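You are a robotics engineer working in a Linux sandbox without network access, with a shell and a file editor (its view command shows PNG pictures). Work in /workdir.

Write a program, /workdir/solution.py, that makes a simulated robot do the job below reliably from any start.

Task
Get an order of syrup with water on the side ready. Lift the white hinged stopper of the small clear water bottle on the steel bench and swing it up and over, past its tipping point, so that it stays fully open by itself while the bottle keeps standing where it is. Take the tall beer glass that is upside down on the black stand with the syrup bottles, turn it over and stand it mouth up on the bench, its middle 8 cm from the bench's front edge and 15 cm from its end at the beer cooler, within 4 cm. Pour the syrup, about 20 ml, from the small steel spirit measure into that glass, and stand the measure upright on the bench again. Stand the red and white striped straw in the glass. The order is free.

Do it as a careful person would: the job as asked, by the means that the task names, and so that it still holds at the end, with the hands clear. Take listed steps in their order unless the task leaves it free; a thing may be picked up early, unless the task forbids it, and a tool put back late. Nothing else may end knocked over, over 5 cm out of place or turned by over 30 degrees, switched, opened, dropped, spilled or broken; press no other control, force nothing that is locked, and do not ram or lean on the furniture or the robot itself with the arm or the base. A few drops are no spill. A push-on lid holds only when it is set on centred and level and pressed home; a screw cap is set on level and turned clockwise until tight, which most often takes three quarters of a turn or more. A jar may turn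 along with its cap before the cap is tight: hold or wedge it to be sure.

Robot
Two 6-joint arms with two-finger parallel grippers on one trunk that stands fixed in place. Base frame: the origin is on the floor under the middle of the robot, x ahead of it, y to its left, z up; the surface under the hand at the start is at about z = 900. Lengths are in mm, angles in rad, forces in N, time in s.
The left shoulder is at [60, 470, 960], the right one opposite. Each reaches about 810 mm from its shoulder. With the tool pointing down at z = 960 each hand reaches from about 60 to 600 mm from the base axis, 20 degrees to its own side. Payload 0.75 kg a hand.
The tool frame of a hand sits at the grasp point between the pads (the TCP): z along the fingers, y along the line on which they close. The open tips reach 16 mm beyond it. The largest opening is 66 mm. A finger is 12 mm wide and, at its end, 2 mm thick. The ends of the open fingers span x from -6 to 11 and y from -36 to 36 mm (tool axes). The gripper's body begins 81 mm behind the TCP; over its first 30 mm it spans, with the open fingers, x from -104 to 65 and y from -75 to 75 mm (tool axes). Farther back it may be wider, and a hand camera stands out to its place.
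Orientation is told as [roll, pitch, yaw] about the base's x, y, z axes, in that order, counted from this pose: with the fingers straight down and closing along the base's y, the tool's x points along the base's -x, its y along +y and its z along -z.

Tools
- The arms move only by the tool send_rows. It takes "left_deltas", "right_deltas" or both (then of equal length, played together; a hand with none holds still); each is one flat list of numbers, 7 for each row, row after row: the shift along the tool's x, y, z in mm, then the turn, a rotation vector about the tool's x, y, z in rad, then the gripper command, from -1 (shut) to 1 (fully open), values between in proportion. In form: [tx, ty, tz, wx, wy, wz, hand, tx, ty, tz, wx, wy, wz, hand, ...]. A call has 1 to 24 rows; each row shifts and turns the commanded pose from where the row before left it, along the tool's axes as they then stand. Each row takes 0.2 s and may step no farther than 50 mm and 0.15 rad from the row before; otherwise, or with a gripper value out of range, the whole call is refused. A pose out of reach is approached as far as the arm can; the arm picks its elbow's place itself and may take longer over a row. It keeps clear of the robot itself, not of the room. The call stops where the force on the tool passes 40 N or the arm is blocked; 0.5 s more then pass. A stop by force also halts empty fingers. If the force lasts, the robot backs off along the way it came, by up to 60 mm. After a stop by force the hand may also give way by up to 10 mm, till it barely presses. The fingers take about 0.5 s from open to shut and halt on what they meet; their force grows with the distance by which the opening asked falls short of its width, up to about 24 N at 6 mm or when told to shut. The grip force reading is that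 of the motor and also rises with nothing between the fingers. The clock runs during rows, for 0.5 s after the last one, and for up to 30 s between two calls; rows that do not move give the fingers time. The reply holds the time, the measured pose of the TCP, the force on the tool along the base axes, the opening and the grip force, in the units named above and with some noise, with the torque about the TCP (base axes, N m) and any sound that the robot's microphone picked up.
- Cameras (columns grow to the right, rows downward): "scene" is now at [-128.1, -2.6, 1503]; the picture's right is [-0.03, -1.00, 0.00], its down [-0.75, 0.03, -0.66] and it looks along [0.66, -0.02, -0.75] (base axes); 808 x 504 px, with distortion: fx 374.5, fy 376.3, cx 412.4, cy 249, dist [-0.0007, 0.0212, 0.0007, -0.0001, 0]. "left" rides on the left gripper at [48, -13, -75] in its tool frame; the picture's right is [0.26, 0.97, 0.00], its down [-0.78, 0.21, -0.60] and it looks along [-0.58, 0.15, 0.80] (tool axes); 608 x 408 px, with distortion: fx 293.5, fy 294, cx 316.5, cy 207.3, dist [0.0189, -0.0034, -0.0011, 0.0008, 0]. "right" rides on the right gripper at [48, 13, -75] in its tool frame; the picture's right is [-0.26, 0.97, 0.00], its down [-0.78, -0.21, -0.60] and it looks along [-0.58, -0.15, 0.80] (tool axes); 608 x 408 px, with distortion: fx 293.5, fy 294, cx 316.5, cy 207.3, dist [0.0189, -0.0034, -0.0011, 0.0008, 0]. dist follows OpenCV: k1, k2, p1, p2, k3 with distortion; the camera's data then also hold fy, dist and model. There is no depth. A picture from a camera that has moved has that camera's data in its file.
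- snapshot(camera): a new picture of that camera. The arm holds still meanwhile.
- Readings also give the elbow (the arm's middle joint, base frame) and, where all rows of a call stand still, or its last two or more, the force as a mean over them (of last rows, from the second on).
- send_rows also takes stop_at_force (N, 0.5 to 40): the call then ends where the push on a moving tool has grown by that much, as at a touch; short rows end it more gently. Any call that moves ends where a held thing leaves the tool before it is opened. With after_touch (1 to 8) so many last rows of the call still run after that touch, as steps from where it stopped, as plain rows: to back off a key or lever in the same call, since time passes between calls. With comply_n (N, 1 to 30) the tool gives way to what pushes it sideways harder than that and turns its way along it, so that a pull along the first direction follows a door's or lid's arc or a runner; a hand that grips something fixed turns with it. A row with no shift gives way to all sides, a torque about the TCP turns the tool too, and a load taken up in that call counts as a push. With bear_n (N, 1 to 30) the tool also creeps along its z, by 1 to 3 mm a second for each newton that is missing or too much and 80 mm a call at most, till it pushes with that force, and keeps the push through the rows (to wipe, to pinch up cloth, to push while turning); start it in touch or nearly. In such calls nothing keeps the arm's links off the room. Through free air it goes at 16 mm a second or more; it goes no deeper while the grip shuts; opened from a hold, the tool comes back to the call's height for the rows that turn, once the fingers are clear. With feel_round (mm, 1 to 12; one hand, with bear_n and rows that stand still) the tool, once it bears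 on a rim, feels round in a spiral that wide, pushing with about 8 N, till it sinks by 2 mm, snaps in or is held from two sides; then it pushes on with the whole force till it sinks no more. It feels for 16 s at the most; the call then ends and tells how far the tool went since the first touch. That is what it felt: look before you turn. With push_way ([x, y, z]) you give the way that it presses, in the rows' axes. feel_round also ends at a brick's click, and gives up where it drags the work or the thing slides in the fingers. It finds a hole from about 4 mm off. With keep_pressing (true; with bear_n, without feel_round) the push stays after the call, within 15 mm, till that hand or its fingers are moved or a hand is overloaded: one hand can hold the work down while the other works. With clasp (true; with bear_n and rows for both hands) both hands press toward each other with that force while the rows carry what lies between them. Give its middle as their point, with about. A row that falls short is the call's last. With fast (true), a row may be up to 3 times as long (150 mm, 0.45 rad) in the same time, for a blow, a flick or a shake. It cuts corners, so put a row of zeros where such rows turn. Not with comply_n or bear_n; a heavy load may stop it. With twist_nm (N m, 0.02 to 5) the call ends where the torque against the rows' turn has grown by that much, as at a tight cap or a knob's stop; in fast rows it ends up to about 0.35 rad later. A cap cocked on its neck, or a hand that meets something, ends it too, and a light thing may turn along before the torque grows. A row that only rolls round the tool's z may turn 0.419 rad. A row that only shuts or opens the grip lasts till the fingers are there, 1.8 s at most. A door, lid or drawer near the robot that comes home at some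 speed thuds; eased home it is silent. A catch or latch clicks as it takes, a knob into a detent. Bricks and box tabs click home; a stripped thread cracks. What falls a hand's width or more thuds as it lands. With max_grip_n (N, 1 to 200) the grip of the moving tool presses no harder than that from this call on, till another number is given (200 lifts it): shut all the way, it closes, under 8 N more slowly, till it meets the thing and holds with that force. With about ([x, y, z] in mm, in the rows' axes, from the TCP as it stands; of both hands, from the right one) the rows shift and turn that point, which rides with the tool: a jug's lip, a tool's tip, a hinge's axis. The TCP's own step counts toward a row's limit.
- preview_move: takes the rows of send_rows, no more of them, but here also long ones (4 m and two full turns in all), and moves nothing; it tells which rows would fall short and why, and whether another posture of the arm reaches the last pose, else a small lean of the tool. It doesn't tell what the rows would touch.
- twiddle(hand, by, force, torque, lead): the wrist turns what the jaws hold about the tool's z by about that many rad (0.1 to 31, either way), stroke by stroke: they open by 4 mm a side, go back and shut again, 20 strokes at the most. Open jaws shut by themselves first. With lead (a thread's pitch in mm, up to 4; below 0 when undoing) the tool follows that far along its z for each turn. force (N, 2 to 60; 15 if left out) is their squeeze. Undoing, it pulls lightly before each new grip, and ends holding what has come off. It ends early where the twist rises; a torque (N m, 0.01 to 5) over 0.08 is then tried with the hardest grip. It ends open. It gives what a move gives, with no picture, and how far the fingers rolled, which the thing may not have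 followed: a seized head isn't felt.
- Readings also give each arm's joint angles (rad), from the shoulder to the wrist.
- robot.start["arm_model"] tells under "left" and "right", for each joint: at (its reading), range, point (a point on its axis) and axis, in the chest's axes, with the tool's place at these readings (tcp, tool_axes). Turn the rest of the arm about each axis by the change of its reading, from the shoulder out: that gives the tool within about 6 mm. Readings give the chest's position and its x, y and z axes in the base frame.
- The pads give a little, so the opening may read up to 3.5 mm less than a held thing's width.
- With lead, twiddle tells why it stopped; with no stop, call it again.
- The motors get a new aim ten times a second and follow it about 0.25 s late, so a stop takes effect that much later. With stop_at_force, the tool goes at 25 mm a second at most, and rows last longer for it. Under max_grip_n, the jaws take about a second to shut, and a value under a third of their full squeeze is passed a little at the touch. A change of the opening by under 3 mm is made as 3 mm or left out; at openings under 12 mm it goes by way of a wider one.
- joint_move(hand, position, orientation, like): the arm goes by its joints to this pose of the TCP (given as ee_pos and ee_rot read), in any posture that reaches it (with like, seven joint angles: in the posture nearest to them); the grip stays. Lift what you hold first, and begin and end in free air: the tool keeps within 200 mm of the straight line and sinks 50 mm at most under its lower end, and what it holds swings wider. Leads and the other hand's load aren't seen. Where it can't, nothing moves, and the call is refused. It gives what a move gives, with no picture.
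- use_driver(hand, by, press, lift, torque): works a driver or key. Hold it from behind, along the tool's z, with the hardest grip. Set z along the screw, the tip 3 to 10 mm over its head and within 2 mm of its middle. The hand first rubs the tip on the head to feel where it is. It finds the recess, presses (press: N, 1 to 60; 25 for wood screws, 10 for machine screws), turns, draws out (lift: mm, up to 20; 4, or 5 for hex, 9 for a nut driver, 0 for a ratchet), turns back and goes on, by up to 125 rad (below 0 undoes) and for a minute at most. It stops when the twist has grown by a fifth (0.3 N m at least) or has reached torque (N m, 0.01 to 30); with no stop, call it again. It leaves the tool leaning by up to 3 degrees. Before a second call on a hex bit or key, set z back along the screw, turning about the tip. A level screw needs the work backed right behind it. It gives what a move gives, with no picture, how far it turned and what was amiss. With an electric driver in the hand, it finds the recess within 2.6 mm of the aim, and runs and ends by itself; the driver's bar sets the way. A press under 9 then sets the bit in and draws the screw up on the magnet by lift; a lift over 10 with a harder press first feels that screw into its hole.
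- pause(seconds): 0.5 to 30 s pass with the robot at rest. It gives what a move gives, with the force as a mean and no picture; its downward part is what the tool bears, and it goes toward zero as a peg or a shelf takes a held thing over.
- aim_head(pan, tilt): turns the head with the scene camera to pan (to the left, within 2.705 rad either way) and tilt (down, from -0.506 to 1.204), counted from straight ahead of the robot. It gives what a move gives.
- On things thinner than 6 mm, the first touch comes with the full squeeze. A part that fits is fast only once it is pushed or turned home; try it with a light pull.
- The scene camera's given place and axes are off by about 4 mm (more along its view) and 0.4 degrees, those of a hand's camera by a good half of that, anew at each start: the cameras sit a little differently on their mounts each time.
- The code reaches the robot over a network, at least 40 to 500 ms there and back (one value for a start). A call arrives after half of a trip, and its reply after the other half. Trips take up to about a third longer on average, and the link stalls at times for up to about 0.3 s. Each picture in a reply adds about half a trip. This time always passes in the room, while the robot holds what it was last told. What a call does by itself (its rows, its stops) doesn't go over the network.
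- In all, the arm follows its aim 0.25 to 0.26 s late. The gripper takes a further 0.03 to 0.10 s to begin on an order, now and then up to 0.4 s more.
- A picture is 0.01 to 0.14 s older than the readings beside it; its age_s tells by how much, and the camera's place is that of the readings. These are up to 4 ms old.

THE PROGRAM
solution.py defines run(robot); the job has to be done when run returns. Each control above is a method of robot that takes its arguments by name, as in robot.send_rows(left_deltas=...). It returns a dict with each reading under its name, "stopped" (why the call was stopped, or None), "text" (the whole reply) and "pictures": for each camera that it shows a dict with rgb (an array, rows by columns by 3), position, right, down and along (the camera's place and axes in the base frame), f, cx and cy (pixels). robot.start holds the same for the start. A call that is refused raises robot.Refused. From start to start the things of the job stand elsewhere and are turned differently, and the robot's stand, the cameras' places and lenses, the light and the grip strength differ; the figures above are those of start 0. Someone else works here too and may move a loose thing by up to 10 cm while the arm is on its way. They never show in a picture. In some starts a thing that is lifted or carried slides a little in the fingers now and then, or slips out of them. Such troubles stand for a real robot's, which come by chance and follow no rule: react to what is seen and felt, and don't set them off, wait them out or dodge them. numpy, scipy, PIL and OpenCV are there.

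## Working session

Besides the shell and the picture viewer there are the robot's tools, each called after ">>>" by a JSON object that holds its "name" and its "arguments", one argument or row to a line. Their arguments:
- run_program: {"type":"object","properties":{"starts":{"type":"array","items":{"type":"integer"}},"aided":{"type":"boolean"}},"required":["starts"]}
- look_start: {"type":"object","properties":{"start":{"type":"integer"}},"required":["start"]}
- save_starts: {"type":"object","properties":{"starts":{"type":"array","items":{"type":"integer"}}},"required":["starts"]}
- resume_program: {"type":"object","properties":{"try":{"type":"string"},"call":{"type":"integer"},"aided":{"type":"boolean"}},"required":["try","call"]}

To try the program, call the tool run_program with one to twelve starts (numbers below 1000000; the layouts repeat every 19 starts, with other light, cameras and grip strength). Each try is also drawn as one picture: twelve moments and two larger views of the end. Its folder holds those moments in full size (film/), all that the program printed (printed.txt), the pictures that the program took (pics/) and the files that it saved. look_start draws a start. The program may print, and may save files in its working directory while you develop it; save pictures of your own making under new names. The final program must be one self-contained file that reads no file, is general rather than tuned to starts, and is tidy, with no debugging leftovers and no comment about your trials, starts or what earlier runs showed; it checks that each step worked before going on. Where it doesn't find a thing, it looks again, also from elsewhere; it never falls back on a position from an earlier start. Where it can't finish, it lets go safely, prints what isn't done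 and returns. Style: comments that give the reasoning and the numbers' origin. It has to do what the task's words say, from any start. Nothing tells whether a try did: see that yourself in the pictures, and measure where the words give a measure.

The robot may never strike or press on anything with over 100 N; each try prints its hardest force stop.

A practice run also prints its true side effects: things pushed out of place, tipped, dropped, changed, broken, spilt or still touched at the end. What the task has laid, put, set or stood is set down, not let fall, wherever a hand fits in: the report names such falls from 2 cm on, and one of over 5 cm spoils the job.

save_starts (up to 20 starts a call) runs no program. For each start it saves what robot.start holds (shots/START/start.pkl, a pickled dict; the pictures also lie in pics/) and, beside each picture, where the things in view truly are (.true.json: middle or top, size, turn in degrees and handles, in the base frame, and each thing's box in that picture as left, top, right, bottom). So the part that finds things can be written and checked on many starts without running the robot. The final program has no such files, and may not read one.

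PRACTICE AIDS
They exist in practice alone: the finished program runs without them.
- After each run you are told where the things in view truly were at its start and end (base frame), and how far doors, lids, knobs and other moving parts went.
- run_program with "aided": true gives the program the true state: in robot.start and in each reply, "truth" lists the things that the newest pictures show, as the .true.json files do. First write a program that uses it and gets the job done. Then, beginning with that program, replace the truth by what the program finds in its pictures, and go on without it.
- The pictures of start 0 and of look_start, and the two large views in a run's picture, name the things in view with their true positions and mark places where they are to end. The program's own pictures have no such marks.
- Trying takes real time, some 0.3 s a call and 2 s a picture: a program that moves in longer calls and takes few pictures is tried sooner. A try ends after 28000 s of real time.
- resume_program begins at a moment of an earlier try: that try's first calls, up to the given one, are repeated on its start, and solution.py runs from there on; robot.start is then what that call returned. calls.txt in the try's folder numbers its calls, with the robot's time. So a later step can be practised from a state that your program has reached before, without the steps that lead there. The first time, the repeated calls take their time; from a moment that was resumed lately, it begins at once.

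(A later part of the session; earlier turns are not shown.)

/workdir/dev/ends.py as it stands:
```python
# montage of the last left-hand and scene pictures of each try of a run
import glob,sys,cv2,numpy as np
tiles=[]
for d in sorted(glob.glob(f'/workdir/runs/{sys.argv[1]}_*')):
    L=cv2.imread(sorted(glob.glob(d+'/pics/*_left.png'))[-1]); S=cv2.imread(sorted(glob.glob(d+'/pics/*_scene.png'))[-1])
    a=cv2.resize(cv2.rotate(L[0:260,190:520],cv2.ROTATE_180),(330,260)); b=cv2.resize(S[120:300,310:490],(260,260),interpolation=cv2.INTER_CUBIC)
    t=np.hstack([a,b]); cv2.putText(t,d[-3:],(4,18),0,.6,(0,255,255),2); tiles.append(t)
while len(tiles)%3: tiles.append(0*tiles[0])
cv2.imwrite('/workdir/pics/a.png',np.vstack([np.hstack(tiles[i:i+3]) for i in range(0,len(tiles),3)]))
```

>>> {"name": "run_program", "arguments": {
  "starts": [193,201,202,203,204,205,206,207,208,209,210,211]
}}

```text
start 193: the program ran to its end; ended at 412 s after 191 calls; force stops 0; side effects: none; picture: runs/037_start193/film.png
truly, at the start (base frame, mm): swing stopper middle [498.0, 30.0, 1143.0], turned to 0.0 degrees (shut 0.0, open 125.0); tall beer glass middle [588.0, 501.0, 979.0], turned 75.0 degrees; steel work bench top [670.0, -410.0, 900.0], turned -90.0 degrees; spirit measure middle [535.0, 261.0, 944.0], turned -91.0 degrees; paper straw middle [431.0, -44.0, 903.0], turned -7.0 degrees; black steel stand middle [784.0, 670.0, 450.0], turned -90.0 degrees; water flow lever middle [485.0, 613.0, 1274.0], turned to 80.0 degrees (shut 0.0, open 90.0); faceted tumbler middle [446.0, 651.0, 1021.0], turned -80.0 degrees; chilled water tap handle middle [453.0, 648.0, 1339.0], turned to 0.0 degrees (shut 0.0, open 48.0); paper towel middle [469.0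, 688.0, 971.0], its own corners [[396.0, 825.0, 973.0], [396.0, 569.0, 947.0], [542.0, 562.0, 950.0], [542.0, 825.0, 974.0]], 96% lying open; drip tray grid middle [469.0, 701.0, 970.0], turned -90.0 degrees; beer tap handle middle [453.0, 733.0, 1345.0], turned to 0.0 degrees (shut 0.0, open 48.0); syrup bottle cap middle [666.0, 481.0, 1206.0], turned -48.0 degrees; peach syrup bottle middle [666.0, 481.0, 1058.0], turned -48.0 degrees; bar spoon middle [585.0, -310.0, 904.0], turned -90.0 degrees; braided beer hose middle [452.0, 562.0, 768.0]
truly, at the end (base frame, mm): swing stopper middle [475.0, 30.0, 1088.0], turned to 125.0 degrees (shut 0.0, open 125.0); tall beer glass middle [390.0, 189.0, 979.0], turned -9.0 degrees; spirit measure middle [495.0, 255.0, 944.0], turned -101.0 degrees; paper straw middle [382.0, 183.0, 1010.0], turned 48.0 degrees; black steel stand middle [784.0, 670.0, 450.0], turned -90.0 degrees; small water bottle middle [502.0, 30.0, 1023.0], turned -92.0 degrees; syrup bottle cap middle [666.0, 481.0, 1206.0], turned -48.0 degrees; card reader cancel key middle [605.0, 256.0, 925.0], slid to -0.0 (shut 0.0, open 2.0); card reader zero key middle [607.0, 240.0, 925.0], slid to -0.0 (shut 0.0, open 2.0); card reader seven key middle [621.0, 258.0, 928.0], slid to -0.0 (shut 0.0, open 2.0); card reader enter key middle [609.0, 223.0, 925.0], slid to -0.0 (shut 0.0, open 2.0); chilled water tap handle middle [453.0, 648.0, 1339.0], turned to 0.0 degrees (shut 0.0, open 48.0); card reader eight key middle [623.0, 242.0, 928.0], slid to -0.0 (shut 0.0, open 2.0); peach syrup bottle middle [666.0, 481.0, 1058.0], turned -48.0 degrees; card reader four key middle [637.0, 261.0, 931.0], slid to -0.0 (shut 0.0, open 2.0); faceted tumbler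 middle [446.0, 651.0, 1021.0], turned -80.0 degrees
truly, parts that move: swing stopper turns from 0 (shut) to 125 (open) degrees: 0 at the start, 0 to 125 on the way, 125 at the end; water flow lever turns from 0 (shut) to 90 (open) degrees: 80 at the start, 80 to 80 on the way, 80 at the end; chilled water tap handle turns from 0 (shut) to 48 (open) degrees: 0 at the start, 0 to 0 on the way, 0 at the end; beer tap handle turns from 0 (shut) to 48 (open) degrees: 0 at the start, 0 to 0 on the way, 0 at the end; card reader cancel key slides from 0 (shut) to 2 (open) mm: -0 at the start, -0 to -0 on the way, -0 at the end; card reader eight key slides from 0 (shut) to 2 (open) mm: -0 at the start, -0 to -0 on the way, -0 at the end; card reader four key slides from 0 (shut) to 2 (open) mm: -0 at the start, -0 to -0 on the way, -0 at the end; card reader one key slides from 0 (shut) to 2 (open) mm: -0 at the start, -0 to -0 on the way, -0 at the end
The order is ready.

start 201: the program ran to its end; ended at 444 s after 192 calls; force stops 0; side effects: none; picture: runs/037_start201/film.png
truly, at the start (base frame, mm): swing stopper middle [548.0, -20.0, 1143.0], turned to 0.0 degrees (shut 0.0, open 125.0); tall beer glass middle [638.0, 451.0, 979.0], turned 75.0 degrees; steel work bench top [720.0, -460.0, 900.0], turned -90.0 degrees; spirit measure middle [557.0, 175.0, 944.0], turned -104.0 degrees; paper straw middle [499.0, -156.0, 903.0], turned -39.0 degrees; black steel stand middle [834.0, 620.0, 450.0], turned -90.0 degrees; faceted tumbler middle [496.0, 601.0, 1021.0], turned -80.0 degrees; water flow lever middle [535.0, 563.0, 1274.0], turned to 80.0 degrees (shut 0.0, open 90.0); chilled water tap handle middle [503.0, 598.0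, 1339.0], turned to 0.0 degrees (shut 0.0, open 48.0); beer flow lever middle [535.0, 648.0, 1274.0], turned to 80.0 degrees (shut 0.0, open 90.0); paper towel middle [519.0, 638.0, 971.0], its own corners [[446.0, 775.0, 973.0], [446.0, 519.0, 947.0], [592.0, 512.0, 950.0], [592.0, 775.0, 974.0]], 96% lying open; drip tray grid middle [519.0, 651.0, 970.0], turned -90.0 degrees; syrup bottle cap middle [716.0, 431.0, 1206.0], turned -48.0 degrees; bar spoon middle [635.0, -360.0, 904.0], turned -90.0 degrees; peach syrup bottle middle [716.0, 431.0, 1058.0], turned -48.0 degrees; braided beer hose middle [502.0, 512.0, 768.0]
truly, at the end (base frame, mm): swing stopper middle [528.0, -14.0, 1088.0], turned to 125.0 degrees (shut 0.0, open 125.0); tall beer glass middle [436.0, 139.0, 979.0], turned 0.0 degrees; spirit measure middle [558.0, 174.0, 944.0], turned -102.0 degrees; paper straw middle [428.0, 134.0, 1010.0], turned 31.0 degrees; black steel stand middle [834.0, 620.0, 450.0], turned -90.0 degrees; small water bottle middle [555.0, -17.0, 1023.0], turned -97.0 degrees; syrup bottle cap middle [716.0, 431.0, 1206.0], turned -48.0 degrees; card reader cancel key middle [655.0, 206.0, 925.0], slid to -0.0 (shut 0.0, open 2.0); card reader zero key middle [657.0, 190.0, 925.0], slid to -0.0 (shut 0.0, open 2.0); card reader seven key middle [671.0, 208.0, 928.0], slid to -0.0 (shut 0.0, open 2.0); card reader enter key middle [659.0, 173.0, 925.0], slid to -0.0 (shut 0.0, open 2.0); card reader eight key middle [673.0, 192.0, 928.0], slid to -0.0 (shut 0.0, open 2.0); chilled water tap handle middle [503.0, 598.0, 1339.0], turned to 0.0 degrees (shut 0.0, open 48.0); card reader four key middle [687.0, 211.0, 931.0], slid to -0.0 (shut 0.0, open 2.0); peach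 syrup bottle middle [716.0, 431.0, 1058.0], turned -48.0 degrees; card reader nine key middle [676.0, 176.0, 928.0], slid to -0.0 (shut 0.0, open 2.0)
truly, parts that move: swing stopper turns from 0 (shut) to 125 (open) degrees: 0 at the start, 0 to 125 on the way, 125 at the end; water flow lever turns from 0 (shut) to 90 (open) degrees: 80 at the start, 80 to 80 on the way, 80 at the end; chilled water tap handle turns from 0 (shut) to 48 (open) degrees: 0 at the start, 0 to 0 on the way, 0 at the end; beer flow lever turns from 0 (shut) to 90 (open) degrees: 80 at the start, 80 to 80 on the way, 80 at the end; beer tap handle turns from 0 (shut) to 48 (open) degrees: 0 at the start, 0 to 0 on the way, 0 at the end; card reader seven key slides from 0 (shut) to 2 (open) mm: -0 at the start, -0 to -0 on the way, -0 at the end; card reader cancel key slides from 0 (shut) to 2 (open) mm: -0 at the start, -0 to -0 on the way, -0 at the end; card reader zero key slides from 0 (shut) to 2 (open) mm: -0 at the start, -0 to -0 on the way, -0 at the end
The order is ready.

start 202: the program ran to its end; ended at 409 s after 188 calls; force stops 0; side effects: none; picture: runs/037_start202/film.png
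truly, at the start (base frame, mm): swing stopper middle [498.0, -20.0, 1143.0], turned to 0.0 degrees (shut 0.0, open 125.0); tall beer glass middle [588.0, 451.0, 979.0], turned 75.0 degrees; steel work bench top [670.0, -460.0, 900.0], turned -90.0 degrees; spirit measure middle [466.0, 191.0, 944.0], turned -95.0 degrees; paper straw middle [371.0, -46.0, 903.0], turned 152.0 degrees; black steel stand middle [784.0, 620.0, 450.0], turned -90.0 degrees; water flow lever middle [485.0, 563.0, 1274.0], turned to 80.0 degrees (shut 0.0, open 90.0); faceted tumbler middle [446.0, 601.0, 1021.0], turned -80.0 degrees; paper towel middle [469.0, 638.0, 971.0], its own corners [[396.0, 775.0, 973.0], [396.0, 519.0, 947.0], [542.0, 512.0, 950.0], [542.0, 775.0, 974.0]], 96% lying open; drip tray grid middle [469.0, 651.0, 970.0], turned -90.0 degrees; syrup bottle cap middle [666.0, 431.0, 1206.0], turned -48.0 degrees; bar spoon middle [585.0, -360.0, 904.0], turned -90.0 degrees; peach syrup bottle middle [666.0, 431.0, 1058.0], turned -48.0 degrees; braided beer hose middle [452.0, 512.0, 768.0]; bucket bail middle [406.0, 645.0, 771.0], turned to -0.0 degrees (shut 0.0, open 170.0)
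truly, at the end (base frame, mm): swing stopper middle [474.0, -20.0, 1088.0], turned to 125.0 degrees (shut 0.0, open 125.0); tall beer glass middle [388.0, 136.0, 979.0], turned -10.0 degrees; spirit measure middle [467.0, 191.0, 944.0], turned -77.0 degrees; paper straw middle [379.0, 129.0, 1010.0], turned -140.0 degrees; black steel stand middle [784.0, 620.0, 450.0], turned -90.0 degrees; small water bottle middle [500.0, -21.0, 1023.0], turned -91.0 degrees; syrup bottle cap middle [666.0, 431.0, 1206.0], turned -48.0 degrees; card reader cancel key middle [605.0, 206.0, 925.0], slid to -0.0 (shut 0.0, open 2.0); card reader zero key middle [607.0, 190.0, 925.0], slid to -0.0 (shut 0.0, open 2.0); card reader seven key middle [621.0, 208.0, 928.0], slid to -0.0 (shut 0.0, open 2.0); card reader enter key middle [609.0, 173.0, 925.0], slid to -0.0 (shut 0.0, open 2.0); card reader eight key middle [623.0, 192.0, 928.0], slid to -0.0 (shut 0.0, open 2.0); chilled water tap handle middle [453.0, 598.0, 1339.0], turned to 0.0 degrees (shut 0.0, open 48.0); card reader four key middle [637.0, 211.0, 931.0], slid to -0.0 (shut 0.0, open 2.0); peach syrup bottle middle [666.0, 431.0, 1058.0], turned -48.0 degrees; card reader nine key middle [626.0, 176.0, 928.0], slid to -0.0 (shut 0.0, open 2.0)
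truly, parts that move: swing stopper turns from 0 (shut) to 125 (open) degrees: 0 at the start, 0 to 125 on the way, 125 at the end; water flow lever turns from 0 (shut) to 90 (open) degrees: 80 at the start, 80 to 80 on the way, 80 at the end; bucket bail turns from 0 (shut) to 170 (open) degrees: -0 at the start, -0 to -0 on the way, -0 at the end; chilled water tap handle turns from 0 (shut) to 48 (open) degrees: 0 at the start, 0 to 0 on the way, 0 at the end; beer tap handle turns from 0 (shut) to 48 (open) degrees: 0 at the start, 0 to 0 on the way, 0 at the end; card reader cancel key slides from 0 (shut) to 2 (open) mm: -0 at the start, -0 to -0 on the way, -0 at the end; card reader zero key slides from 0 (shut) to 2 (open) mm: -0 at the start, -0 to -0 on the way, -0 at the end; card reader enter key slides from 0 (shut) to 2 (open) mm: -0 at the start, -0 to -0 on the way, -0 at the end
The order is ready.

start 203: the program ran to its end; ended at 424 s after 190 calls; force stops 0; side effects: none; picture: runs/037_start203/film.png
truly, at the start (base frame, mm): swing stopper middle [548.0, -20.0, 1143.0], turned to 0.0 degrees (shut 0.0, open 125.0); tall beer glass middle [638.0, 451.0, 979.0], turned 75.0 degrees; steel work bench top [720.0, -460.0, 900.0], turned -90.0 degrees; spirit measure middle [568.0, 199.0, 944.0], turned 0.0 degrees; paper straw middle [444.0, -39.0, 903.0], turned -123.0 degrees; black steel stand middle [834.0, 620.0, 450.0], turned -90.0 degrees; faceted tumbler middle [496.0, 601.0, 1021.0], turned -80.0 degrees; water flow lever middle [535.0, 563.0, 1274.0], turned to 80.0 degrees (shut 0.0, open 90.0); chilled water tap handle middle [503.0, 598.0, 1339.0], turned to 0.0 degrees (shut 0.0, open 48.0);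 beer flow lever middle [535.0, 648.0, 1274.0], turned to 80.0 degrees (shut 0.0, open 90.0); paper towel middle [519.0, 638.0, 971.0], its own corners [[446.0, 775.0, 973.0], [446.0, 519.0, 947.0], [592.0, 512.0, 950.0], [592.0, 775.0, 974.0]], 96% lying open; drip tray grid middle [519.0, 651.0, 970.0], turned -90.0 degrees; beer tap handle middle [503.0, 683.0, 1345.0], turned to 0.0 degrees (shut 0.0, open 48.0); syrup bottle cap middle [716.0, 431.0, 1206.0], turned -48.0 degrees; bar spoon middle [635.0, -360.0, 904.0], turned -90.0 degrees; peach syrup bottle middle [716.0, 431.0, 1058.0], turned -48.0 degrees
truly, at the end (base frame, mm): swing stopper middle [527.0, -16.0, 1088.0], turned to 125.0 degrees (shut 0.0, open 125.0); tall beer glass middle [441.0, 137.0, 979.0], turned -10.0 degrees; spirit measure middle [568.0, 202.0, 944.0], turned 5.0 degrees; paper straw middle [432.0, 133.0, 1010.0], turned -155.0 degrees; black steel stand middle [834.0, 620.0, 450.0], turned -90.0 degrees; small water bottle middle [554.0, -18.0, 1023.0], turned -94.0 degrees; syrup bottle cap middle [716.0, 431.0, 1206.0], turned -48.0 degrees; card reader cancel key middle [655.0, 206.0, 925.0], slid to -0.0 (shut 0.0, open 2.0); card reader zero key middle [657.0, 190.0, 925.0], slid to -0.0 (shut 0.0, open 2.0); card reader seven key middle [671.0, 208.0, 928.0], slid to -0.0 (shut 0.0, open 2.0); card reader enter key middle [659.0, 173.0, 925.0], slid to -0.0 (shut 0.0, open 2.0); card reader eight key middle [673.0, 192.0, 928.0], slid to -0.0 (shut 0.0, open 2.0); chilled water tap handle middle [503.0, 598.0, 1339.0], turned to 0.0 degrees (shut 0.0, open 48.0); card reader four key middle [687.0, 211.0, 931.0], slid to -0.0 (shut 0.0, open 2.0); peach syrup bottle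 middle [716.0, 431.0, 1058.0], turned -48.0 degrees; card reader nine key middle [676.0, 176.0, 928.0], slid to -0.0 (shut 0.0, open 2.0)
truly, parts that move: swing stopper turns from 0 (shut) to 125 (open) degrees: 0 at the start, 0 to 125 on the way, 125 at the end; water flow lever turns from 0 (shut) to 90 (open) degrees: 80 at the start, 80 to 80 on the way, 80 at the end; chilled water tap handle turns from 0 (shut) to 48 (open) degrees: 0 at the start, 0 to 0 on the way, 0 at the end; beer flow lever turns from 0 (shut) to 90 (open) degrees: 80 at the start, 80 to 80 on the way, 80 at the end; beer tap handle turns from 0 (shut) to 48 (open) degrees: 0 at the start, 0 to 0 on the way, 0 at the end; card reader zero key slides from 0 (shut) to 2 (open) mm: -0 at the start, -0 to -0 on the way, -0 at the end; card reader enter key slides from 0 (shut) to 2 (open) mm: -0 at the start, -0 to -0 on the way, -0 at the end; card reader eight key slides from 0 (shut) to 2 (open) mm: -0 at the start, -0 to -0 on the way, -0 at the end
The order is ready.

start 204: the program ran to its end; ended at 530 s after 257 calls; force stops 0; side effects: none; picture: runs/037_start204/film.png
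truly, at the start (base frame, mm): swing stopper middle [448.0, -70.0, 1143.0], turned to 0.0 degrees (shut 0.0, open 125.0); tall beer glass middle [538.0, 401.0, 979.0], turned 75.0 degrees; steel work bench top [620.0, -510.0, 900.0], turned -90.0 degrees; spirit measure middle [466.0, 134.0, 944.0], turned 64.0 degrees; paper straw middle [317.0, -212.0, 903.0], turned -164.0 degrees; black steel stand middle [733.0, 570.0, 450.0], turned -90.0 degrees; water flow lever middle [435.0, 513.0, 1274.0], turned to 80.0 degrees (shut 0.0, open 90.0); faceted tumbler middle [396.0, 551.0, 1021.0], turned -80.0 degrees; paper towel middle [419.0, 588.0, 971.0], its own corners [[346.0, 725.0, 973.0], [346.0, 469.0, 947.0], [492.0, 462.0, 950.0], [492.0, 725.0, 974.0]], 96% lying open; drip tray grid middle [419.0, 601.0, 970.0], turned -90.0 degrees; syrup bottle cap middle [616.0, 381.0, 1206.0], turned -48.0 degrees; bar spoon middle [535.0, -410.0, 904.0], turned -90.0 degrees; peach syrup bottle middle [616.0, 381.0, 1058.0], turned -48.0 degrees; braided beer hose middle [402.0, 462.0, 768.0]; tongs middle [625.0, -486.0, 915.0], turned -90.0 degrees; bucket bail middle [356.0, 595.0, 771.0], turned to -0.0 degrees (shut 0.0, open 170.0)
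truly, at the end (base frame, mm): swing stopper middle [423.0, -69.0, 1088.0], turned to 125.0 degrees (shut 0.0, open 125.0); tall beer glass middle [339.0, 87.0, 979.0], turned -1.0 degrees; spirit measure middle [469.0, 131.0, 944.0], turned 66.0 degrees; paper straw middle [334.0, 78.0, 1010.0], turned -137.0 degrees; black steel stand middle [733.0, 570.0, 450.0], turned -90.0 degrees; small water bottle middle [450.0, -70.0, 1023.0], turned -91.0 degrees; syrup bottle cap middle [616.0, 381.0, 1206.0], turned -48.0 degrees; card reader cancel key middle [555.0, 156.0, 925.0], slid to -0.0 (shut 0.0, open 2.0); card reader zero key middle [557.0, 140.0, 925.0], slid to -0.0 (shut 0.0, open 2.0); card reader seven key middle [571.0, 158.0, 928.0], slid to -0.0 (shut 0.0, open 2.0); card reader enter key middle [559.0, 123.0, 925.0], slid to -0.0 (shut 0.0, open 2.0); card reader eight key middle [573.0, 142.0, 928.0], slid to -0.0 (shut 0.0, open 2.0); chilled water tap handle middle [403.0, 548.0, 1339.0], turned to 0.0 degrees (shut 0.0, open 48.0); peach syrup bottle middle [616.0, 381.0, 1058.0], turned -48.0 degrees; card reader four key middle [587.0, 161.0, 931.0], slid to -0.0 (shut 0.0, open 2.0); card reader nine key middle [576.0, 126.0, 928.0], slid to -0.0 (shut 0.0, open 2.0)
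truly, parts that move: swing stopper turns from 0 (shut) to 125 (open) degrees: 0 at the start, 0 to 125 on the way, 125 at the end; water flow lever turns from 0 (shut) to 90 (open) degrees: 80 at the start, 80 to 80 on the way, 80 at the end; bucket bail turns from 0 (shut) to 170 (open) degrees: -0 at the start, -0 to -0 on the way, -0 at the end; chilled water tap handle turns from 0 (shut) to 48 (open) degrees: 0 at the start, 0 to 0 on the way, 0 at the end; beer tap handle turns from 0 (shut) to 48 (open) degrees: 0 at the start, 0 to 0 on the way, 0 at the end; card reader enter key slides from 0 (shut) to 2 (open) mm: -0 at the start, -0 to -0 on the way, -0 at the end; card reader seven key slides from 0 (shut) to 2 (open) mm: -0 at the start, -0 to -0 on the way, -0 at the end; card reader eight key slides from 0 (shut) to 2 (open) mm: -0 at the start, -0 to -0 on the way, -0 at the end
Breaking off pour_syrup: the measure keeps sliding in the fingers.
The order is ready.

start 205: the program ran to its end; ended at 450 s after 214 calls; force stops 0; side effects: none; picture: runs/037_start205/film.png
truly, at the start (base frame, mm): swing stopper middle [448.0, -20.0, 1143.0], turned to 0.0 degrees (shut 0.0, open 125.0); tall beer glass middle [538.0, 451.0, 979.0], turned 75.0 degrees; steel work bench top [620.0, -460.0, 900.0], turned -90.0 degrees; spirit measure middle [460.0, 72.0, 944.0], turned 145.0 degrees; paper straw middle [297.0, -19.0, 903.0], turned 76.0 degrees; black steel stand middle [733.0, 620.0, 450.0], turned -90.0 degrees; water flow lever middle [435.0, 563.0, 1274.0], turned to 80.0 degrees (shut 0.0, open 90.0); faceted tumbler middle [396.0, 601.0, 1021.0], turned -80.0 degrees; chilled water tap handle middle [403.0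, 598.0, 1339.0], turned to 0.0 degrees (shut 0.0, open 48.0); paper towel middle [419.0, 638.0, 971.0], its own corners [[346.0, 775.0, 973.0], [346.0, 519.0, 947.0], [492.0, 512.0, 950.0], [492.0, 775.0, 974.0]], 96% lying open; drip tray grid middle [419.0, 651.0, 970.0], turned -90.0 degrees; syrup bottle cap middle [616.0, 431.0, 1206.0], turned -48.0 degrees; peach syrup bottle middle [616.0, 431.0, 1058.0], turned -48.0 degrees; bar spoon middle [535.0, -360.0, 904.0], turned -90.0 degrees; syrup bottle cap middle [701.0, 432.0, 1206.0], turned -28.0 degrees; braided beer hose middle [402.0, 512.0, 768.0]
truly, at the end (base frame, mm): swing stopper middle [423.0, -20.0, 1088.0], turned to 125.0 degrees (shut 0.0, open 125.0); tall beer glass middle [339.0, 136.0, 979.0], turned -10.0 degrees; spirit measure middle [447.0, 202.0, 944.0], turned 144.0 degrees; paper straw middle [329.0, 133.0, 1010.0], turned 34.0 degrees; black steel stand middle [733.0, 620.0, 450.0], turned -90.0 degrees; small water bottle middle [450.0, -21.0, 1023.0], turned -91.0 degrees; syrup bottle cap middle [616.0, 431.0, 1206.0], turned -48.0 degrees; card reader cancel key middle [555.0, 206.0, 925.0], slid to -0.0 (shut 0.0, open 2.0); card reader zero key middle [557.0, 190.0, 925.0], slid to -0.0 (shut 0.0, open 2.0); card reader seven key middle [571.0, 208.0, 928.0], slid to -0.0 (shut 0.0, open 2.0); card reader enter key middle [559.0, 173.0, 925.0], slid to -0.0 (shut 0.0, open 2.0); card reader eight key middle [573.0, 192.0, 928.0], slid to -0.0 (shut 0.0, open 2.0); chilled water tap handle middle [403.0, 598.0, 1339.0], turned to 0.0 degrees (shut 0.0, open 48.0); card reader four key middle [587.0, 211.0, 931.0], slid to -0.0 (shut 0.0, open 2.0); peach syrup bottle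 middle [616.0, 431.0, 1058.0], turned -48.0 degrees; card reader nine key middle [576.0, 176.0, 928.0], slid to -0.0 (shut 0.0, open 2.0)
truly, parts that move: swing stopper turns from 0 (shut) to 125 (open) degrees: 0 at the start, 0 to 125 on the way, 125 at the end; water flow lever turns from 0 (shut) to 90 (open) degrees: 80 at the start, 80 to 80 on the way, 80 at the end; chilled water tap handle turns from 0 (shut) to 48 (open) degrees: 0 at the start, 0 to 0 on the way, 0 at the end; card reader cancel key slides from 0 (shut) to 2 (open) mm: -0 at the start, -0 to -0 on the way, -0 at the end; card reader zero key slides from 0 (shut) to 2 (open) mm: -0 at the start, -0 to -0 on the way, -0 at the end; card reader enter key slides from 0 (shut) to 2 (open) mm: -0 at the start, -0 to -0 on the way, -0 at the end; card reader seven key slides from 0 (shut) to 2 (open) mm: -0 at the start, -0 to -0 on the way, -0 at the end; card reader eight key slides from 0 (shut) to 2 (open) mm: -0 at the start, -0 to -0 on the way, -0 at the end
The order is ready.

start 206: the program ran to its end; ended at 482 s after 233 calls; force stops 0; side effects: none; picture: runs/037_start206/film.png
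truly, at the start (base frame, mm): swing stopper middle [448.0, -20.0, 1143.0], turned to 0.0 degrees (shut 0.0, open 125.0); tall beer glass middle [538.0, 451.0, 979.0], turned 75.0 degrees; steel work bench top [620.0, -460.0, 900.0], turned -90.0 degrees; spirit measure middle [487.0, 111.0, 944.0], turned -135.0 degrees; paper straw middle [297.0, -108.0, 903.0], turned -90.0 degrees; black steel stand middle [733.0, 620.0, 450.0], turned -90.0 degrees; water flow lever middle [435.0, 563.0, 1274.0], turned to 80.0 degrees (shut 0.0, open 90.0); faceted tumbler middle [396.0, 601.0, 1021.0], turned -80.0 degrees; chilled water tap handle middle [403.0, 598.0, 1339.0], turned to 0.0 degrees (shut 0.0, open 48.0); paper towel middle [419.0, 638.0, 971.0], its own corners [[346.0, 775.0, 973.0], [346.0, 519.0, 947.0], [492.0, 512.0, 950.0], [492.0, 775.0, 974.0]], 96% lying open; drip tray grid middle [419.0, 651.0, 970.0], turned -90.0 degrees; syrup bottle cap middle [616.0, 431.0, 1206.0], turned -48.0 degrees; peach syrup bottle middle [616.0, 431.0, 1058.0], turned -48.0 degrees; bar spoon middle [535.0, -360.0, 904.0], turned -90.0 degrees; syrup bottle cap middle [701.0, 432.0, 1206.0], turned -28.0 degrees; braided beer hose middle [402.0, 512.0, 768.0]
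truly, at the end (base frame, mm): swing stopper middle [423.0, -20.0, 1088.0], turned to 125.0 degrees (shut 0.0, open 125.0); tall beer glass middle [336.0, 136.0, 979.0], turned -1.0 degrees; spirit measure middle [448.0, 203.0, 944.0], turned -118.0 degrees; paper straw middle [328.0, 128.0, 1010.0], turned 41.0 degrees; black steel stand middle [733.0, 620.0, 450.0], turned -90.0 degrees; small water bottle middle [450.0, -20.0, 1023.0], turned -91.0 degrees; syrup bottle cap middle [616.0, 431.0, 1206.0], turned -48.0 degrees; card reader cancel key middle [555.0, 206.0, 925.0], slid to -0.0 (shut 0.0, open 2.0); card reader zero key middle [557.0, 190.0, 925.0], slid to -0.0 (shut 0.0, open 2.0); card reader seven key middle [571.0, 208.0, 928.0], slid to -0.0 (shut 0.0, open 2.0); card reader enter key middle [559.0, 173.0, 925.0], slid to -0.0 (shut 0.0, open 2.0); card reader eight key middle [573.0, 192.0, 928.0], slid to -0.0 (shut 0.0, open 2.0); chilled water tap handle middle [403.0, 598.0, 1339.0], turned to 0.0 degrees (shut 0.0, open 48.0); card reader four key middle [587.0, 211.0, 931.0], slid to -0.0 (shut 0.0, open 2.0); peach syrup bottle middle [616.0, 431.0, 1058.0], turned -48.0 degrees; card reader nine key middle [576.0, 176.0, 928.0], slid to -0.0 (shut 0.0, open 2.0)
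truly, parts that move: swing stopper turns from 0 (shut) to 125 (open) degrees: 0 at the start, 0 to 125 on the way, 125 at the end; water flow lever turns from 0 (shut) to 90 (open) degrees: 80 at the start, 80 to 80 on the way, 80 at the end; chilled water tap handle turns from 0 (shut) to 48 (open) degrees: 0 at the start, 0 to 0 on the way, 0 at the end; beer tap handle turns from 0 (shut) to 48 (open) degrees: 0 at the start, 0 to 0 on the way, 0 at the end; card reader cancel key slides from 0 (shut) to 2 (open) mm: -0 at the start, -0 to -0 on the way, -0 at the end; card reader zero key slides from 0 (shut) to 2 (open) mm: -0 at the start, -0 to -0 on the way, -0 at the end; card reader enter key slides from 0 (shut) to 2 (open) mm: -0 at the start, -0 to -0 on the way, -0 at the end; card reader seven key slides from 0 (shut) to 2 (open) mm: -0 at the start, -0 to -0 on the way, -0 at the end
Breaking off stand_straw: the straw isn't where it was.
The order is ready.

start 207: the program ran to its end; ended at 465 s after 212 calls; force stops 0; side effects: none; picture: runs/037_start207/film.png
truly, at the start (base frame, mm): swing stopper middle [448.0, -20.0, 1143.0], turned to 0.0 degrees (shut 0.0, open 125.0); tall beer glass middle [538.0, 451.0, 979.0], turned 75.0 degrees; steel work bench top [620.0, -460.0, 900.0], turned -90.0 degrees; spirit measure middle [429.0, 73.0, 944.0], turned -54.0 degrees; paper straw middle [335.0, -141.0, 903.0], turned -7.0 degrees; black steel stand middle [733.0, 620.0, 450.0], turned -90.0 degrees; water flow lever middle [435.0, 563.0, 1274.0], turned to 80.0 degrees (shut 0.0, open 90.0); faceted tumbler middle [396.0, 601.0, 1021.0], turned -80.0 degrees; paper towel middle [419.0, 638.0, 971.0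], its own corners [[346.0, 775.0, 973.0], [346.0, 519.0, 947.0], [492.0, 512.0, 950.0], [492.0, 775.0, 974.0]], 96% lying open; drip tray grid middle [419.0, 651.0, 970.0], turned -90.0 degrees; syrup bottle cap middle [616.0, 431.0, 1206.0], turned -48.0 degrees; peach syrup bottle middle [616.0, 431.0, 1058.0], turned -48.0 degrees; bar spoon middle [535.0, -360.0, 904.0], turned -90.0 degrees; syrup bottle cap middle [701.0, 432.0, 1206.0], turned -28.0 degrees; braided beer hose middle [402.0, 512.0, 768.0]; tongs middle [625.0, -436.0, 915.0], turned -90.0 degrees
truly, at the end (base frame, mm): swing stopper middle [423.0, -20.0, 1088.0], turned to 125.0 degrees (shut 0.0, open 125.0); tall beer glass middle [339.0, 134.0, 979.0], turned -4.0 degrees; spirit measure middle [447.0, 200.0, 944.0], turned -46.0 degrees; paper straw middle [331.0, 127.0, 1010.0], turned 39.0 degrees; black steel stand middle [733.0, 620.0, 450.0], turned -90.0 degrees; small water bottle middle [449.0, -21.0, 1023.0], turned -91.0 degrees; syrup bottle cap middle [616.0, 431.0, 1206.0], turned -48.0 degrees; card reader cancel key middle [555.0, 206.0, 925.0], slid to -0.0 (shut 0.0, open 2.0); card reader zero key middle [557.0, 190.0, 925.0], slid to -0.0 (shut 0.0, open 2.0); card reader seven key middle [571.0, 208.0, 928.0], slid to -0.0 (shut 0.0, open 2.0); card reader enter key middle [559.0, 173.0, 925.0], slid to -0.0 (shut 0.0, open 2.0); card reader eight key middle [573.0, 192.0, 928.0], slid to -0.0 (shut 0.0, open 2.0); chilled water tap handle middle [403.0, 598.0, 1339.0], turned to 0.0 degrees (shut 0.0, open 48.0); card reader four key middle [587.0, 211.0, 931.0], slid to -0.0 (shut 0.0, open 2.0); peach syrup bottle middle [616.0, 431.0, 1058.0], turned -48.0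 degrees; card reader nine key middle [576.0, 176.0, 928.0], slid to -0.0 (shut 0.0, open 2.0)
truly, parts that move: swing stopper turns from 0 (shut) to 125 (open) degrees: 0 at the start, 0 to 125 on the way, 125 at the end; water flow lever turns from 0 (shut) to 90 (open) degrees: 80 at the start, 80 to 80 on the way, 80 at the end; chilled water tap handle turns from 0 (shut) to 48 (open) degrees: 0 at the start, 0 to 0 on the way, 0 at the end; beer tap handle turns from 0 (shut) to 48 (open) degrees: 0 at the start, 0 to 0 on the way, 0 at the end; card reader cancel key slides from 0 (shut) to 2 (open) mm: -0 at the start, -0 to -0 on the way, -0 at the end; card reader zero key slides from 0 (shut) to 2 (open) mm: -0 at the start, -0 to -0 on the way, -0 at the end; card reader enter key slides from 0 (shut) to 2 (open) mm: -0 at the start, -0 to -0 on the way, -0 at the end; card reader seven key slides from 0 (shut) to 2 (open) mm: -0 at the start, -0 to -0 on the way, -0 at the end
The order is ready.

start 208: the program ran to its end; ended at 399 s after 178 calls; force stops 0; side effects: none; picture: runs/037_start208/film.png
truly, at the start (base frame, mm): swing stopper middle [548.0, -20.0, 1143.0], turned to 0.0 degrees (shut 0.0, open 125.0); tall beer glass middle [638.0, 451.0, 979.0], turned 75.0 degrees; steel work bench top [720.0, -460.0, 900.0], turned -90.0 degrees; spirit measure middle [592.0, 154.0, 944.0], turned -38.0 degrees; paper straw middle [420.0, -104.0, 903.0], turned 174.0 degrees; black steel stand middle [834.0, 620.0, 450.0], turned -90.0 degrees; faceted tumbler middle [496.0, 601.0, 1021.0], turned -80.0 degrees; water flow lever middle [535.0, 563.0, 1274.0], turned to 80.0 degrees (shut 0.0, open 90.0);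 chilled water tap handle middle [503.0, 598.0, 1339.0], turned to 0.0 degrees (shut 0.0, open 48.0); paper towel middle [519.0, 638.0, 971.0], its own corners [[446.0, 775.0, 973.0], [446.0, 519.0, 947.0], [592.0, 512.0, 950.0], [592.0, 775.0, 974.0]], 96% lying open; drip tray grid middle [519.0, 651.0, 970.0], turned -90.0 degrees; beer tap handle middle [503.0, 683.0, 1345.0], turned to 0.0 degrees (shut 0.0, open 48.0); syrup bottle cap middle [716.0, 431.0, 1206.0], turned -48.0 degrees; bar spoon middle [635.0, -360.0, 904.0], turned -90.0 degrees; peach syrup bottle middle [716.0, 431.0, 1058.0], turned -48.0 degrees; braided beer hose middle [502.0, 512.0, 768.0]
truly, at the end (base frame, mm): swing stopper middle [527.0, -16.0, 1088.0], turned to 125.0 degrees (shut 0.0, open 125.0); tall beer glass middle [441.0, 135.0, 979.0], turned 4.0 degrees; spirit measure middle [544.0, 200.0, 944.0], turned -49.0 degrees; paper straw middle [440.0, 124.0, 1010.0], turned -102.0 degrees; black steel stand middle [834.0, 620.0, 450.0], turned -90.0 degrees; small water bottle middle [554.0, -17.0, 1023.0], turned -92.0 degrees; syrup bottle cap middle [716.0, 431.0, 1206.0], turned -48.0 degrees; card reader cancel key middle [655.0, 206.0, 925.0], slid to -0.0 (shut 0.0, open 2.0); card reader zero key middle [657.0, 190.0, 925.0], slid to -0.0 (shut 0.0, open 2.0); card reader seven key middle [671.0, 208.0, 928.0], slid to -0.0 (shut 0.0, open 2.0); card reader enter key middle [659.0, 173.0, 925.0], slid to -0.0 (shut 0.0, open 2.0); chilled water tap handle middle [503.0, 598.0, 1339.0], turned to 0.0 degrees (shut 0.0, open 48.0); card reader eight key middle [673.0, 192.0, 928.0], slid to -0.0 (shut 0.0, open 2.0); peach syrup bottle middle [716.0, 431.0, 1058.0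], turned -48.0 degrees; card reader four key middle [687.0, 211.0, 931.0], slid to -0.0 (shut 0.0, open 2.0); card reader nine key middle [676.0, 176.0, 928.0], slid to -0.0 (shut 0.0, open 2.0)
truly, parts that move: swing stopper turns from 0 (shut) to 125 (open) degrees: 0 at the start, 0 to 125 on the way, 125 at the end; water flow lever turns from 0 (shut) to 90 (open) degrees: 80 at the start, 80 to 80 on the way, 80 at the end; chilled water tap handle turns from 0 (shut) to 48 (open) degrees: 0 at the start, 0 to 0 on the way, 0 at the end; beer tap handle turns from 0 (shut) to 48 (open) degrees: 0 at the start, 0 to 0 on the way, 0 at the end; beer flow lever turns from 0 (shut) to 90 (open) degrees: 80 at the start, 80 to 80 on the way, 80 at the end; card reader cancel key slides from 0 (shut) to 2 (open) mm: -0 at the start, -0 to -0 on the way, -0 at the end; card reader enter key slides from 0 (shut) to 2 (open) mm: -0 at the start, -0 to -0 on the way, -0 at the end; card reader zero key slides from 0 (shut) to 2 (open) mm: -0 at the start, -0 to -0 on the way, -0 at the end
The order is ready.

start 209: the program ran to its end; ended at 521 s after 228 calls; force stops 0; side effects: none; picture: runs/037_start209/film.png
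truly, at the start (base frame, mm): swing stopper middle [448.0, -70.0, 1143.0], turned to 0.0 degrees (shut 0.0, open 125.0); tall beer glass middle [538.0, 401.0, 979.0], turned 75.0 degrees; steel work bench top [620.0, -510.0, 900.0], turned -90.0 degrees; spirit measure middle [501.0, 23.0, 944.0], turned -48.0 degrees; paper straw middle [313.0, -32.0, 903.0], turned -31.0 degrees; black steel stand middle [733.0, 570.0, 450.0], turned -90.0 degrees; water flow lever middle [435.0, 513.0, 1274.0], turned to 80.0 degrees (shut 0.0, open 90.0); faceted tumbler middle [396.0, 551.0, 1021.0], turned -80.0 degrees; chilled water tap handle middle [403.0, 548.0, 1339.0], turned to 0.0 degrees (shut 0.0, open 48.0); paper towel middle [419.0, 588.0, 971.0], its own corners [[346.0, 725.0, 973.0], [346.0, 469.0, 947.0], [492.0, 462.0, 950.0], [492.0, 725.0, 974.0]], 96% lying open; drip tray grid middle [419.0, 601.0, 970.0], turned -90.0 degrees; syrup bottle cap middle [616.0, 381.0, 1206.0], turned -48.0 degrees; bar spoon middle [535.0, -410.0, 904.0], turned -90.0 degrees; peach syrup bottle middle [616.0, 381.0, 1058.0], turned -48.0 degrees; braided beer hose middle [402.0, 462.0, 768.0]; tongs middle [625.0, -486.0, 915.0], turned -90.0 degrees
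truly, at the end (base frame, mm): swing stopper middle [424.0, -71.0, 1088.0], turned to 125.0 degrees (shut 0.0, open 125.0); tall beer glass middle [335.0, 86.0, 979.0], turned -25.0 degrees; spirit measure middle [441.0, 152.0, 944.0], turned -39.0 degrees; paper straw middle [326.0, 77.0, 1010.0], turned 40.0 degrees; black steel stand middle [733.0, 570.0, 450.0], turned -90.0 degrees; small water bottle middle [451.0, -71.0, 1023.0], turned -91.0 degrees; syrup bottle cap middle [616.0, 381.0, 1206.0], turned -48.0 degrees; card reader cancel key middle [555.0, 156.0, 925.0], slid to -0.0 (shut 0.0, open 2.0); card reader zero key middle [557.0, 140.0, 925.0], slid to -0.0 (shut 0.0, open 2.0); card reader seven key middle [571.0, 158.0, 928.0], slid to -0.0 (shut 0.0, open 2.0); chilled water tap handle middle [403.0, 548.0, 1339.0], turned to 0.0 degrees (shut 0.0, open 48.0); card reader enter key middle [559.0, 123.0, 925.0], slid to -0.0 (shut 0.0, open 2.0); card reader eight key middle [573.0, 142.0, 928.0], slid to -0.0 (shut 0.0, open 2.0); peach syrup bottle middle [616.0, 381.0, 1058.0], turned -48.0 degrees; card reader four key middle [587.0, 161.0, 931.0], slid to -0.0 (shut 0.0, open 2.0); faceted tumbler middle [396.0, 551.0, 1021.0], turned -80.0 degrees
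truly, parts that move: swing stopper turns from 0 (shut) to 125 (open) degrees: 0 at the start, 0 to 125 on the way, 125 at the end; water flow lever turns from 0 (shut) to 90 (open) degrees: 80 at the start, 80 to 80 on the way, 80 at the end; chilled water tap handle turns from 0 (shut) to 48 (open) degrees: 0 at the start, 0 to 0 on the way, 0 at the end; beer tap handle turns from 0 (shut) to 48 (open) degrees: 0 at the start, 0 to 0 on the way, 0 at the end; card reader cancel key slides from 0 (shut) to 2 (open) mm: -0 at the start, -0 to -0 on the way, -0 at the end; card reader zero key slides from 0 (shut) to 2 (open) mm: -0 at the start, -0 to -0 on the way, -0 at the end; card reader enter key slides from 0 (shut) to 2 (open) mm: -0 at the start, -0 to -0 on the way, -0 at the end; top drawer slides from 0 (shut) to 475 (open) mm: 0 at the start, 0 to 0 on the way, 0 at the end
Breaking off stand_straw: the straw isn't where it was.
The order is ready.

start 210: the program ran to its end; ended at 451 s after 184 calls; force stops 0; side effects: none; picture: runs/037_start210/film.png
truly, at the start (base frame, mm): swing stopper middle [448.0, -20.0, 1143.0], turned to 0.0 degrees (shut 0.0, open 125.0); tall beer glass middle [538.0, 451.0, 979.0], turned 75.0 degrees; steel work bench top [620.0, -460.0, 900.0], turned -90.0 degrees; spirit measure middle [461.0, 195.0, 944.0], turned 128.0 degrees; paper straw middle [378.0, -102.0, 903.0], turned 169.0 degrees; black steel stand middle [733.0, 620.0, 450.0], turned -90.0 degrees; water flow lever middle [435.0, 563.0, 1274.0], turned to 80.0 degrees (shut 0.0, open 90.0); faceted tumbler middle [396.0, 601.0, 1021.0], turned -80.0 degrees; chilled water tap handle middle [403.0, 598.0, 1339.0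], turned to 0.0 degrees (shut 0.0, open 48.0); paper towel middle [419.0, 638.0, 971.0], its own corners [[346.0, 775.0, 973.0], [346.0, 519.0, 947.0], [492.0, 512.0, 950.0], [492.0, 775.0, 974.0]], 96% lying open; drip tray grid middle [419.0, 651.0, 970.0], turned -90.0 degrees; beer tap handle middle [403.0, 683.0, 1345.0], turned to 0.0 degrees (shut 0.0, open 48.0); syrup bottle cap middle [616.0, 431.0, 1206.0], turned -48.0 degrees; peach syrup bottle middle [616.0, 431.0, 1058.0], turned -48.0 degrees; bar spoon middle [535.0, -360.0, 904.0], turned -90.0 degrees; syrup bottle cap middle [701.0, 432.0, 1206.0], turned -28.0 degrees
truly, at the end (base frame, mm): swing stopper middle [423.0, -21.0, 1088.0], turned to 125.0 degrees (shut 0.0, open 125.0); tall beer glass middle [338.0, 137.0, 979.0], turned -5.0 degrees; spirit measure middle [461.0, 193.0, 944.0], turned 128.0 degrees; paper straw middle [328.0, 133.0, 1010.0], turned -147.0 degrees; black steel stand middle [733.0, 620.0, 450.0], turned -90.0 degrees; small water bottle middle [450.0, -23.0, 1023.0], turned -93.0 degrees; syrup bottle cap middle [616.0, 431.0, 1206.0], turned -48.0 degrees; card reader cancel key middle [555.0, 206.0, 925.0], slid to -0.0 (shut 0.0, open 2.0); card reader zero key middle [557.0, 190.0, 925.0], slid to -0.0 (shut 0.0, open 2.0); card reader seven key middle [571.0, 208.0, 928.0], slid to -0.0 (shut 0.0, open 2.0); chilled water tap handle middle [403.0, 598.0, 1339.0], turned to 0.0 degrees (shut 0.0, open 48.0); card reader enter key middle [559.0, 173.0, 925.0], slid to -0.0 (shut 0.0, open 2.0); card reader eight key middle [573.0, 192.0, 928.0], slid to -0.0 (shut 0.0, open 2.0); peach syrup bottle middle [616.0, 431.0, 1058.0], turned -48.0 degrees; card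 reader four key middle [587.0, 211.0, 931.0], slid to -0.0 (shut 0.0, open 2.0); faceted tumbler middle [396.0, 601.0, 1021.0], turned -80.0 degrees
truly, parts that move: swing stopper turns from 0 (shut) to 125 (open) degrees: 0 at the start, 0 to 125 on the way, 125 at the end; water flow lever turns from 0 (shut) to 90 (open) degrees: 80 at the start, 80 to 80 on the way, 80 at the end; chilled water tap handle turns from 0 (shut) to 48 (open) degrees: 0 at the start, 0 to 0 on the way, 0 at the end; beer tap handle turns from 0 (shut) to 48 (open) degrees: 0 at the start, 0 to 0 on the way, 0 at the end; card reader zero key slides from 0 (shut) to 2 (open) mm: -0 at the start, -0 to -0 on the way, -0 at the end; card reader enter key slides from 0 (shut) to 2 (open) mm: -0 at the start, -0 to -0 on the way, -0 at the end; card reader seven key slides from 0 (shut) to 2 (open) mm: -0 at the start, -0 to -0 on the way, -0 at the end; top drawer slides from 0 (shut) to 475 (open) mm: 0 at the start, 0 to 0 on the way, 0 at the end
The order is ready.

start 211: the program ran to its end; ended at 444 s after 185 calls; force stops 0; side effects: none; picture: runs/037_start211/film.png
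truly, at the start (base frame, mm): swing stopper middle [448.0, 30.0, 1143.0], turned to 0.0 degrees (shut 0.0, open 125.0); tall beer glass middle [538.0, 501.0, 979.0], turned 75.0 degrees; steel work bench top [620.0, -410.0, 900.0], turned -90.0 degrees; spirit measure middle [441.0, 231.0, 944.0], turned 62.0 degrees; paper straw middle [279.0, -98.0, 903.0], turned 102.0 degrees; black steel stand middle [733.0, 670.0, 450.0], turned -90.0 degrees; faceted tumbler middle [396.0, 651.0, 1021.0], turned -80.0 degrees; chilled water tap handle middle [403.0, 648.0, 1339.0], turned to 0.0 degrees (shut 0.0, open 48.0); paper towel middle [419.0, 688.0, 971.0], its own corners [[346.0, 825.0, 973.0], [346.0, 569.0, 947.0], [492.0, 562.0, 950.0], [492.0, 825.0, 974.0]], 96% lying open; syrup bottle cap middle [616.0, 481.0, 1206.0], turned -48.0 degrees; drip tray grid middle [419.0, 701.0, 970.0], turned -90.0 degrees; beer tap handle middle [403.0, 733.0, 1345.0], turned to 0.0 degrees (shut 0.0, open 48.0); peach syrup bottle middle [616.0, 481.0, 1058.0], turned -48.0 degrees; bar spoon middle [535.0, -310.0, 904.0], turned -90.0 degrees; syrup bottle cap middle [701.0, 482.0, 1206.0], turned -28.0 degrees; braided beer hose middle [402.0, 562.0, 768.0]
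truly, at the end (base frame, mm): swing stopper middle [423.0, 29.0, 1088.0], turned to 125.0 degrees (shut 0.0, open 125.0); tall beer glass middle [355.0, 186.0, 979.0], turned -15.0 degrees; spirit measure middle [442.0, 231.0, 944.0], turned 69.0 degrees; paper straw middle [351.0, 177.0, 1009.0], turned -140.0 degrees; black steel stand middle [733.0, 670.0, 450.0], turned -90.0 degrees; small water bottle middle [450.0, 28.0, 1023.0], turned -91.0 degrees; syrup bottle cap middle [616.0, 481.0, 1206.0], turned -48.0 degrees; card reader cancel key middle [555.0, 256.0, 925.0], slid to -0.0 (shut 0.0, open 2.0); card reader zero key middle [557.0, 240.0, 925.0], slid to -0.0 (shut 0.0, open 2.0); card reader seven key middle [571.0, 258.0, 928.0], slid to -0.0 (shut 0.0, open 2.0); card reader enter key middle [559.0, 223.0, 925.0], slid to -0.0 (shut 0.0, open 2.0); chilled water tap handle middle [403.0, 648.0, 1339.0], turned to 0.0 degrees (shut 0.0, open 48.0); card reader eight key middle [573.0, 242.0, 928.0], slid to -0.0 (shut 0.0, open 2.0); card reader four key middle [587.0, 261.0, 931.0], slid to -0.0 (shut 0.0, open 2.0); peach syrup bottle middle [616.0, 481.0, 1058.0], turned -48.0 degrees; card reader nine key middle [576.0, 226.0, 928.0], slid to -0.0 (shut 0.0, open 2.0)
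truly, parts that move: swing stopper turns from 0 (shut) to 125 (open) degrees: 0 at the start, 0 to 125 on the way, 125 at the end; chilled water tap handle turns from 0 (shut) to 48 (open) degrees: 0 at the start, 0 to 0 on the way, 0 at the end; beer tap handle turns from 0 (shut) to 48 (open) degrees: 0 at the start, 0 to 0 on the way, 0 at the end; card reader seven key slides from 0 (shut) to 2 (open) mm: -0 at the start, -0 to -0 on the way, -0 at the end; card reader zero key slides from 0 (shut) to 2 (open) mm: -0 at the start, -0 to -0 on the way, -0 at the end; card reader enter key slides from 0 (shut) to 2 (open) mm: -0 at the start, -0 to -0 on the way, -0 at the end; kitchen scale tare button slides from 0 (shut) to 2 (open) mm: -0 at the start, -0 to -0 on the way, -0 at the end; card reader cancel key slides from 0 (shut) to 2 (open) mm: -0 at the start, -0 to -0 on the way, -0 at the end
The order is ready.
```

```bash
cd /workdir/dev; python3 ends.py 037; python3 vol.py 037; ls /workdir/runs/037_start204/pics/*.png | xargs -n1 basename | tr '\n' ' '; echo; ls /workdir/runs/037_start211/pics/*.png | xargs -n1 basename | tr '\n' ' '
```

```text
193 width 42.7 depth 15.8 -> 23 ml
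201 width 42.7 depth 15.5 -> 22 ml
202 width 43.6 depth 15.2 -> 23 ml
203 width 40.0 depth 19.0 -> 24 ml
204 width 44.0 depth 16.1 -> 25 ml
205 width 42.1 depth 14.7 -> 20 ml
206 width 44.1 depth 14.9 -> 23 ml
207 width 42.0 depth 13.7 -> 19 ml
208 width 40.2 depth 16.3 -> 21 ml
209 width 46.2 depth 17.4 -> 29 ml
210 width 44.4 depth 17.7 -> 27 ml
211 width 42.7 depth 15.7 -> 22 ml
000_left.png 000_right.png 000_scene.png 002_scene.png 006_left.png 009_left.png 012_left.png 014_left.png 017_left.png 021_left.png 026_right.png 030_right.png 033_right.png 036_right.png 040_right.png 046_scene.png 047_left.png 048_right.png 056_scene.png 057_right.png 059_scene.png 060_right.png 086_scene.png 087_left.png 088_right.png 092_left.png 096_left.png 107_left.png 110_left.png 112_left.png 122_left.png 129_scene.png 130_left.png 131_right.png 135_left.png 142_left.png 148_left.png 151_scene.png 152_right.png 153_left.png 155_left.png 160_scene.png 161_right.png 162_left.png 165_scene.png 166_right.png 167_left.png 169_left.png 173_scene.png 174_right.png 175_left.png 178_scene.png 179_right.png 180_left.png 182_left.png 184_left.png 188_left.png 196_left.png 207_scene.png 208_left.png 209_right.png 213_left.png 216_left.png 222_left.png 225_scene.png 226_right.png 227_left.png 229_left.png 236_left.png 239_left.png 245_left.png 252_scene.png 253_left.png 254_right.png 258_scene.png 259_right.png 271_left.png 272_scene.png 279_left.png 289_scene.png 290_left.png 291_right.png 
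000_left.png 000_right.png 000_scene.png 002_scene.png 006_left.png 009_left.png 012_left.png 014_left.png 018_left.png 022_left.png 027_right.png 031_right.png 034_right.png 037_right.png 041_right.png 047_scene.png 048_left.png 049_right.png 057_scene.png 058_right.png 061_scene.png 062_right.png 084_scene.png 085_left.png 086_right.png 090_left.png 097_left.png 108_left.png 111_left.png 112_left.png 122_left.png 129_scene.png 130_left.png 131_right.png 135_left.png 139_left.png 144_left.png 149_scene.png 150_right.png 151_left.png 153_left.png 160_left.png 164_left.png 170_left.png 177_scene.png 178_left.png 179_right.png 184_scene.png 185_right.png 201_left.png 202_scene.png 206_left.png 216_scene.png 217_left.png 218_right.png 
```

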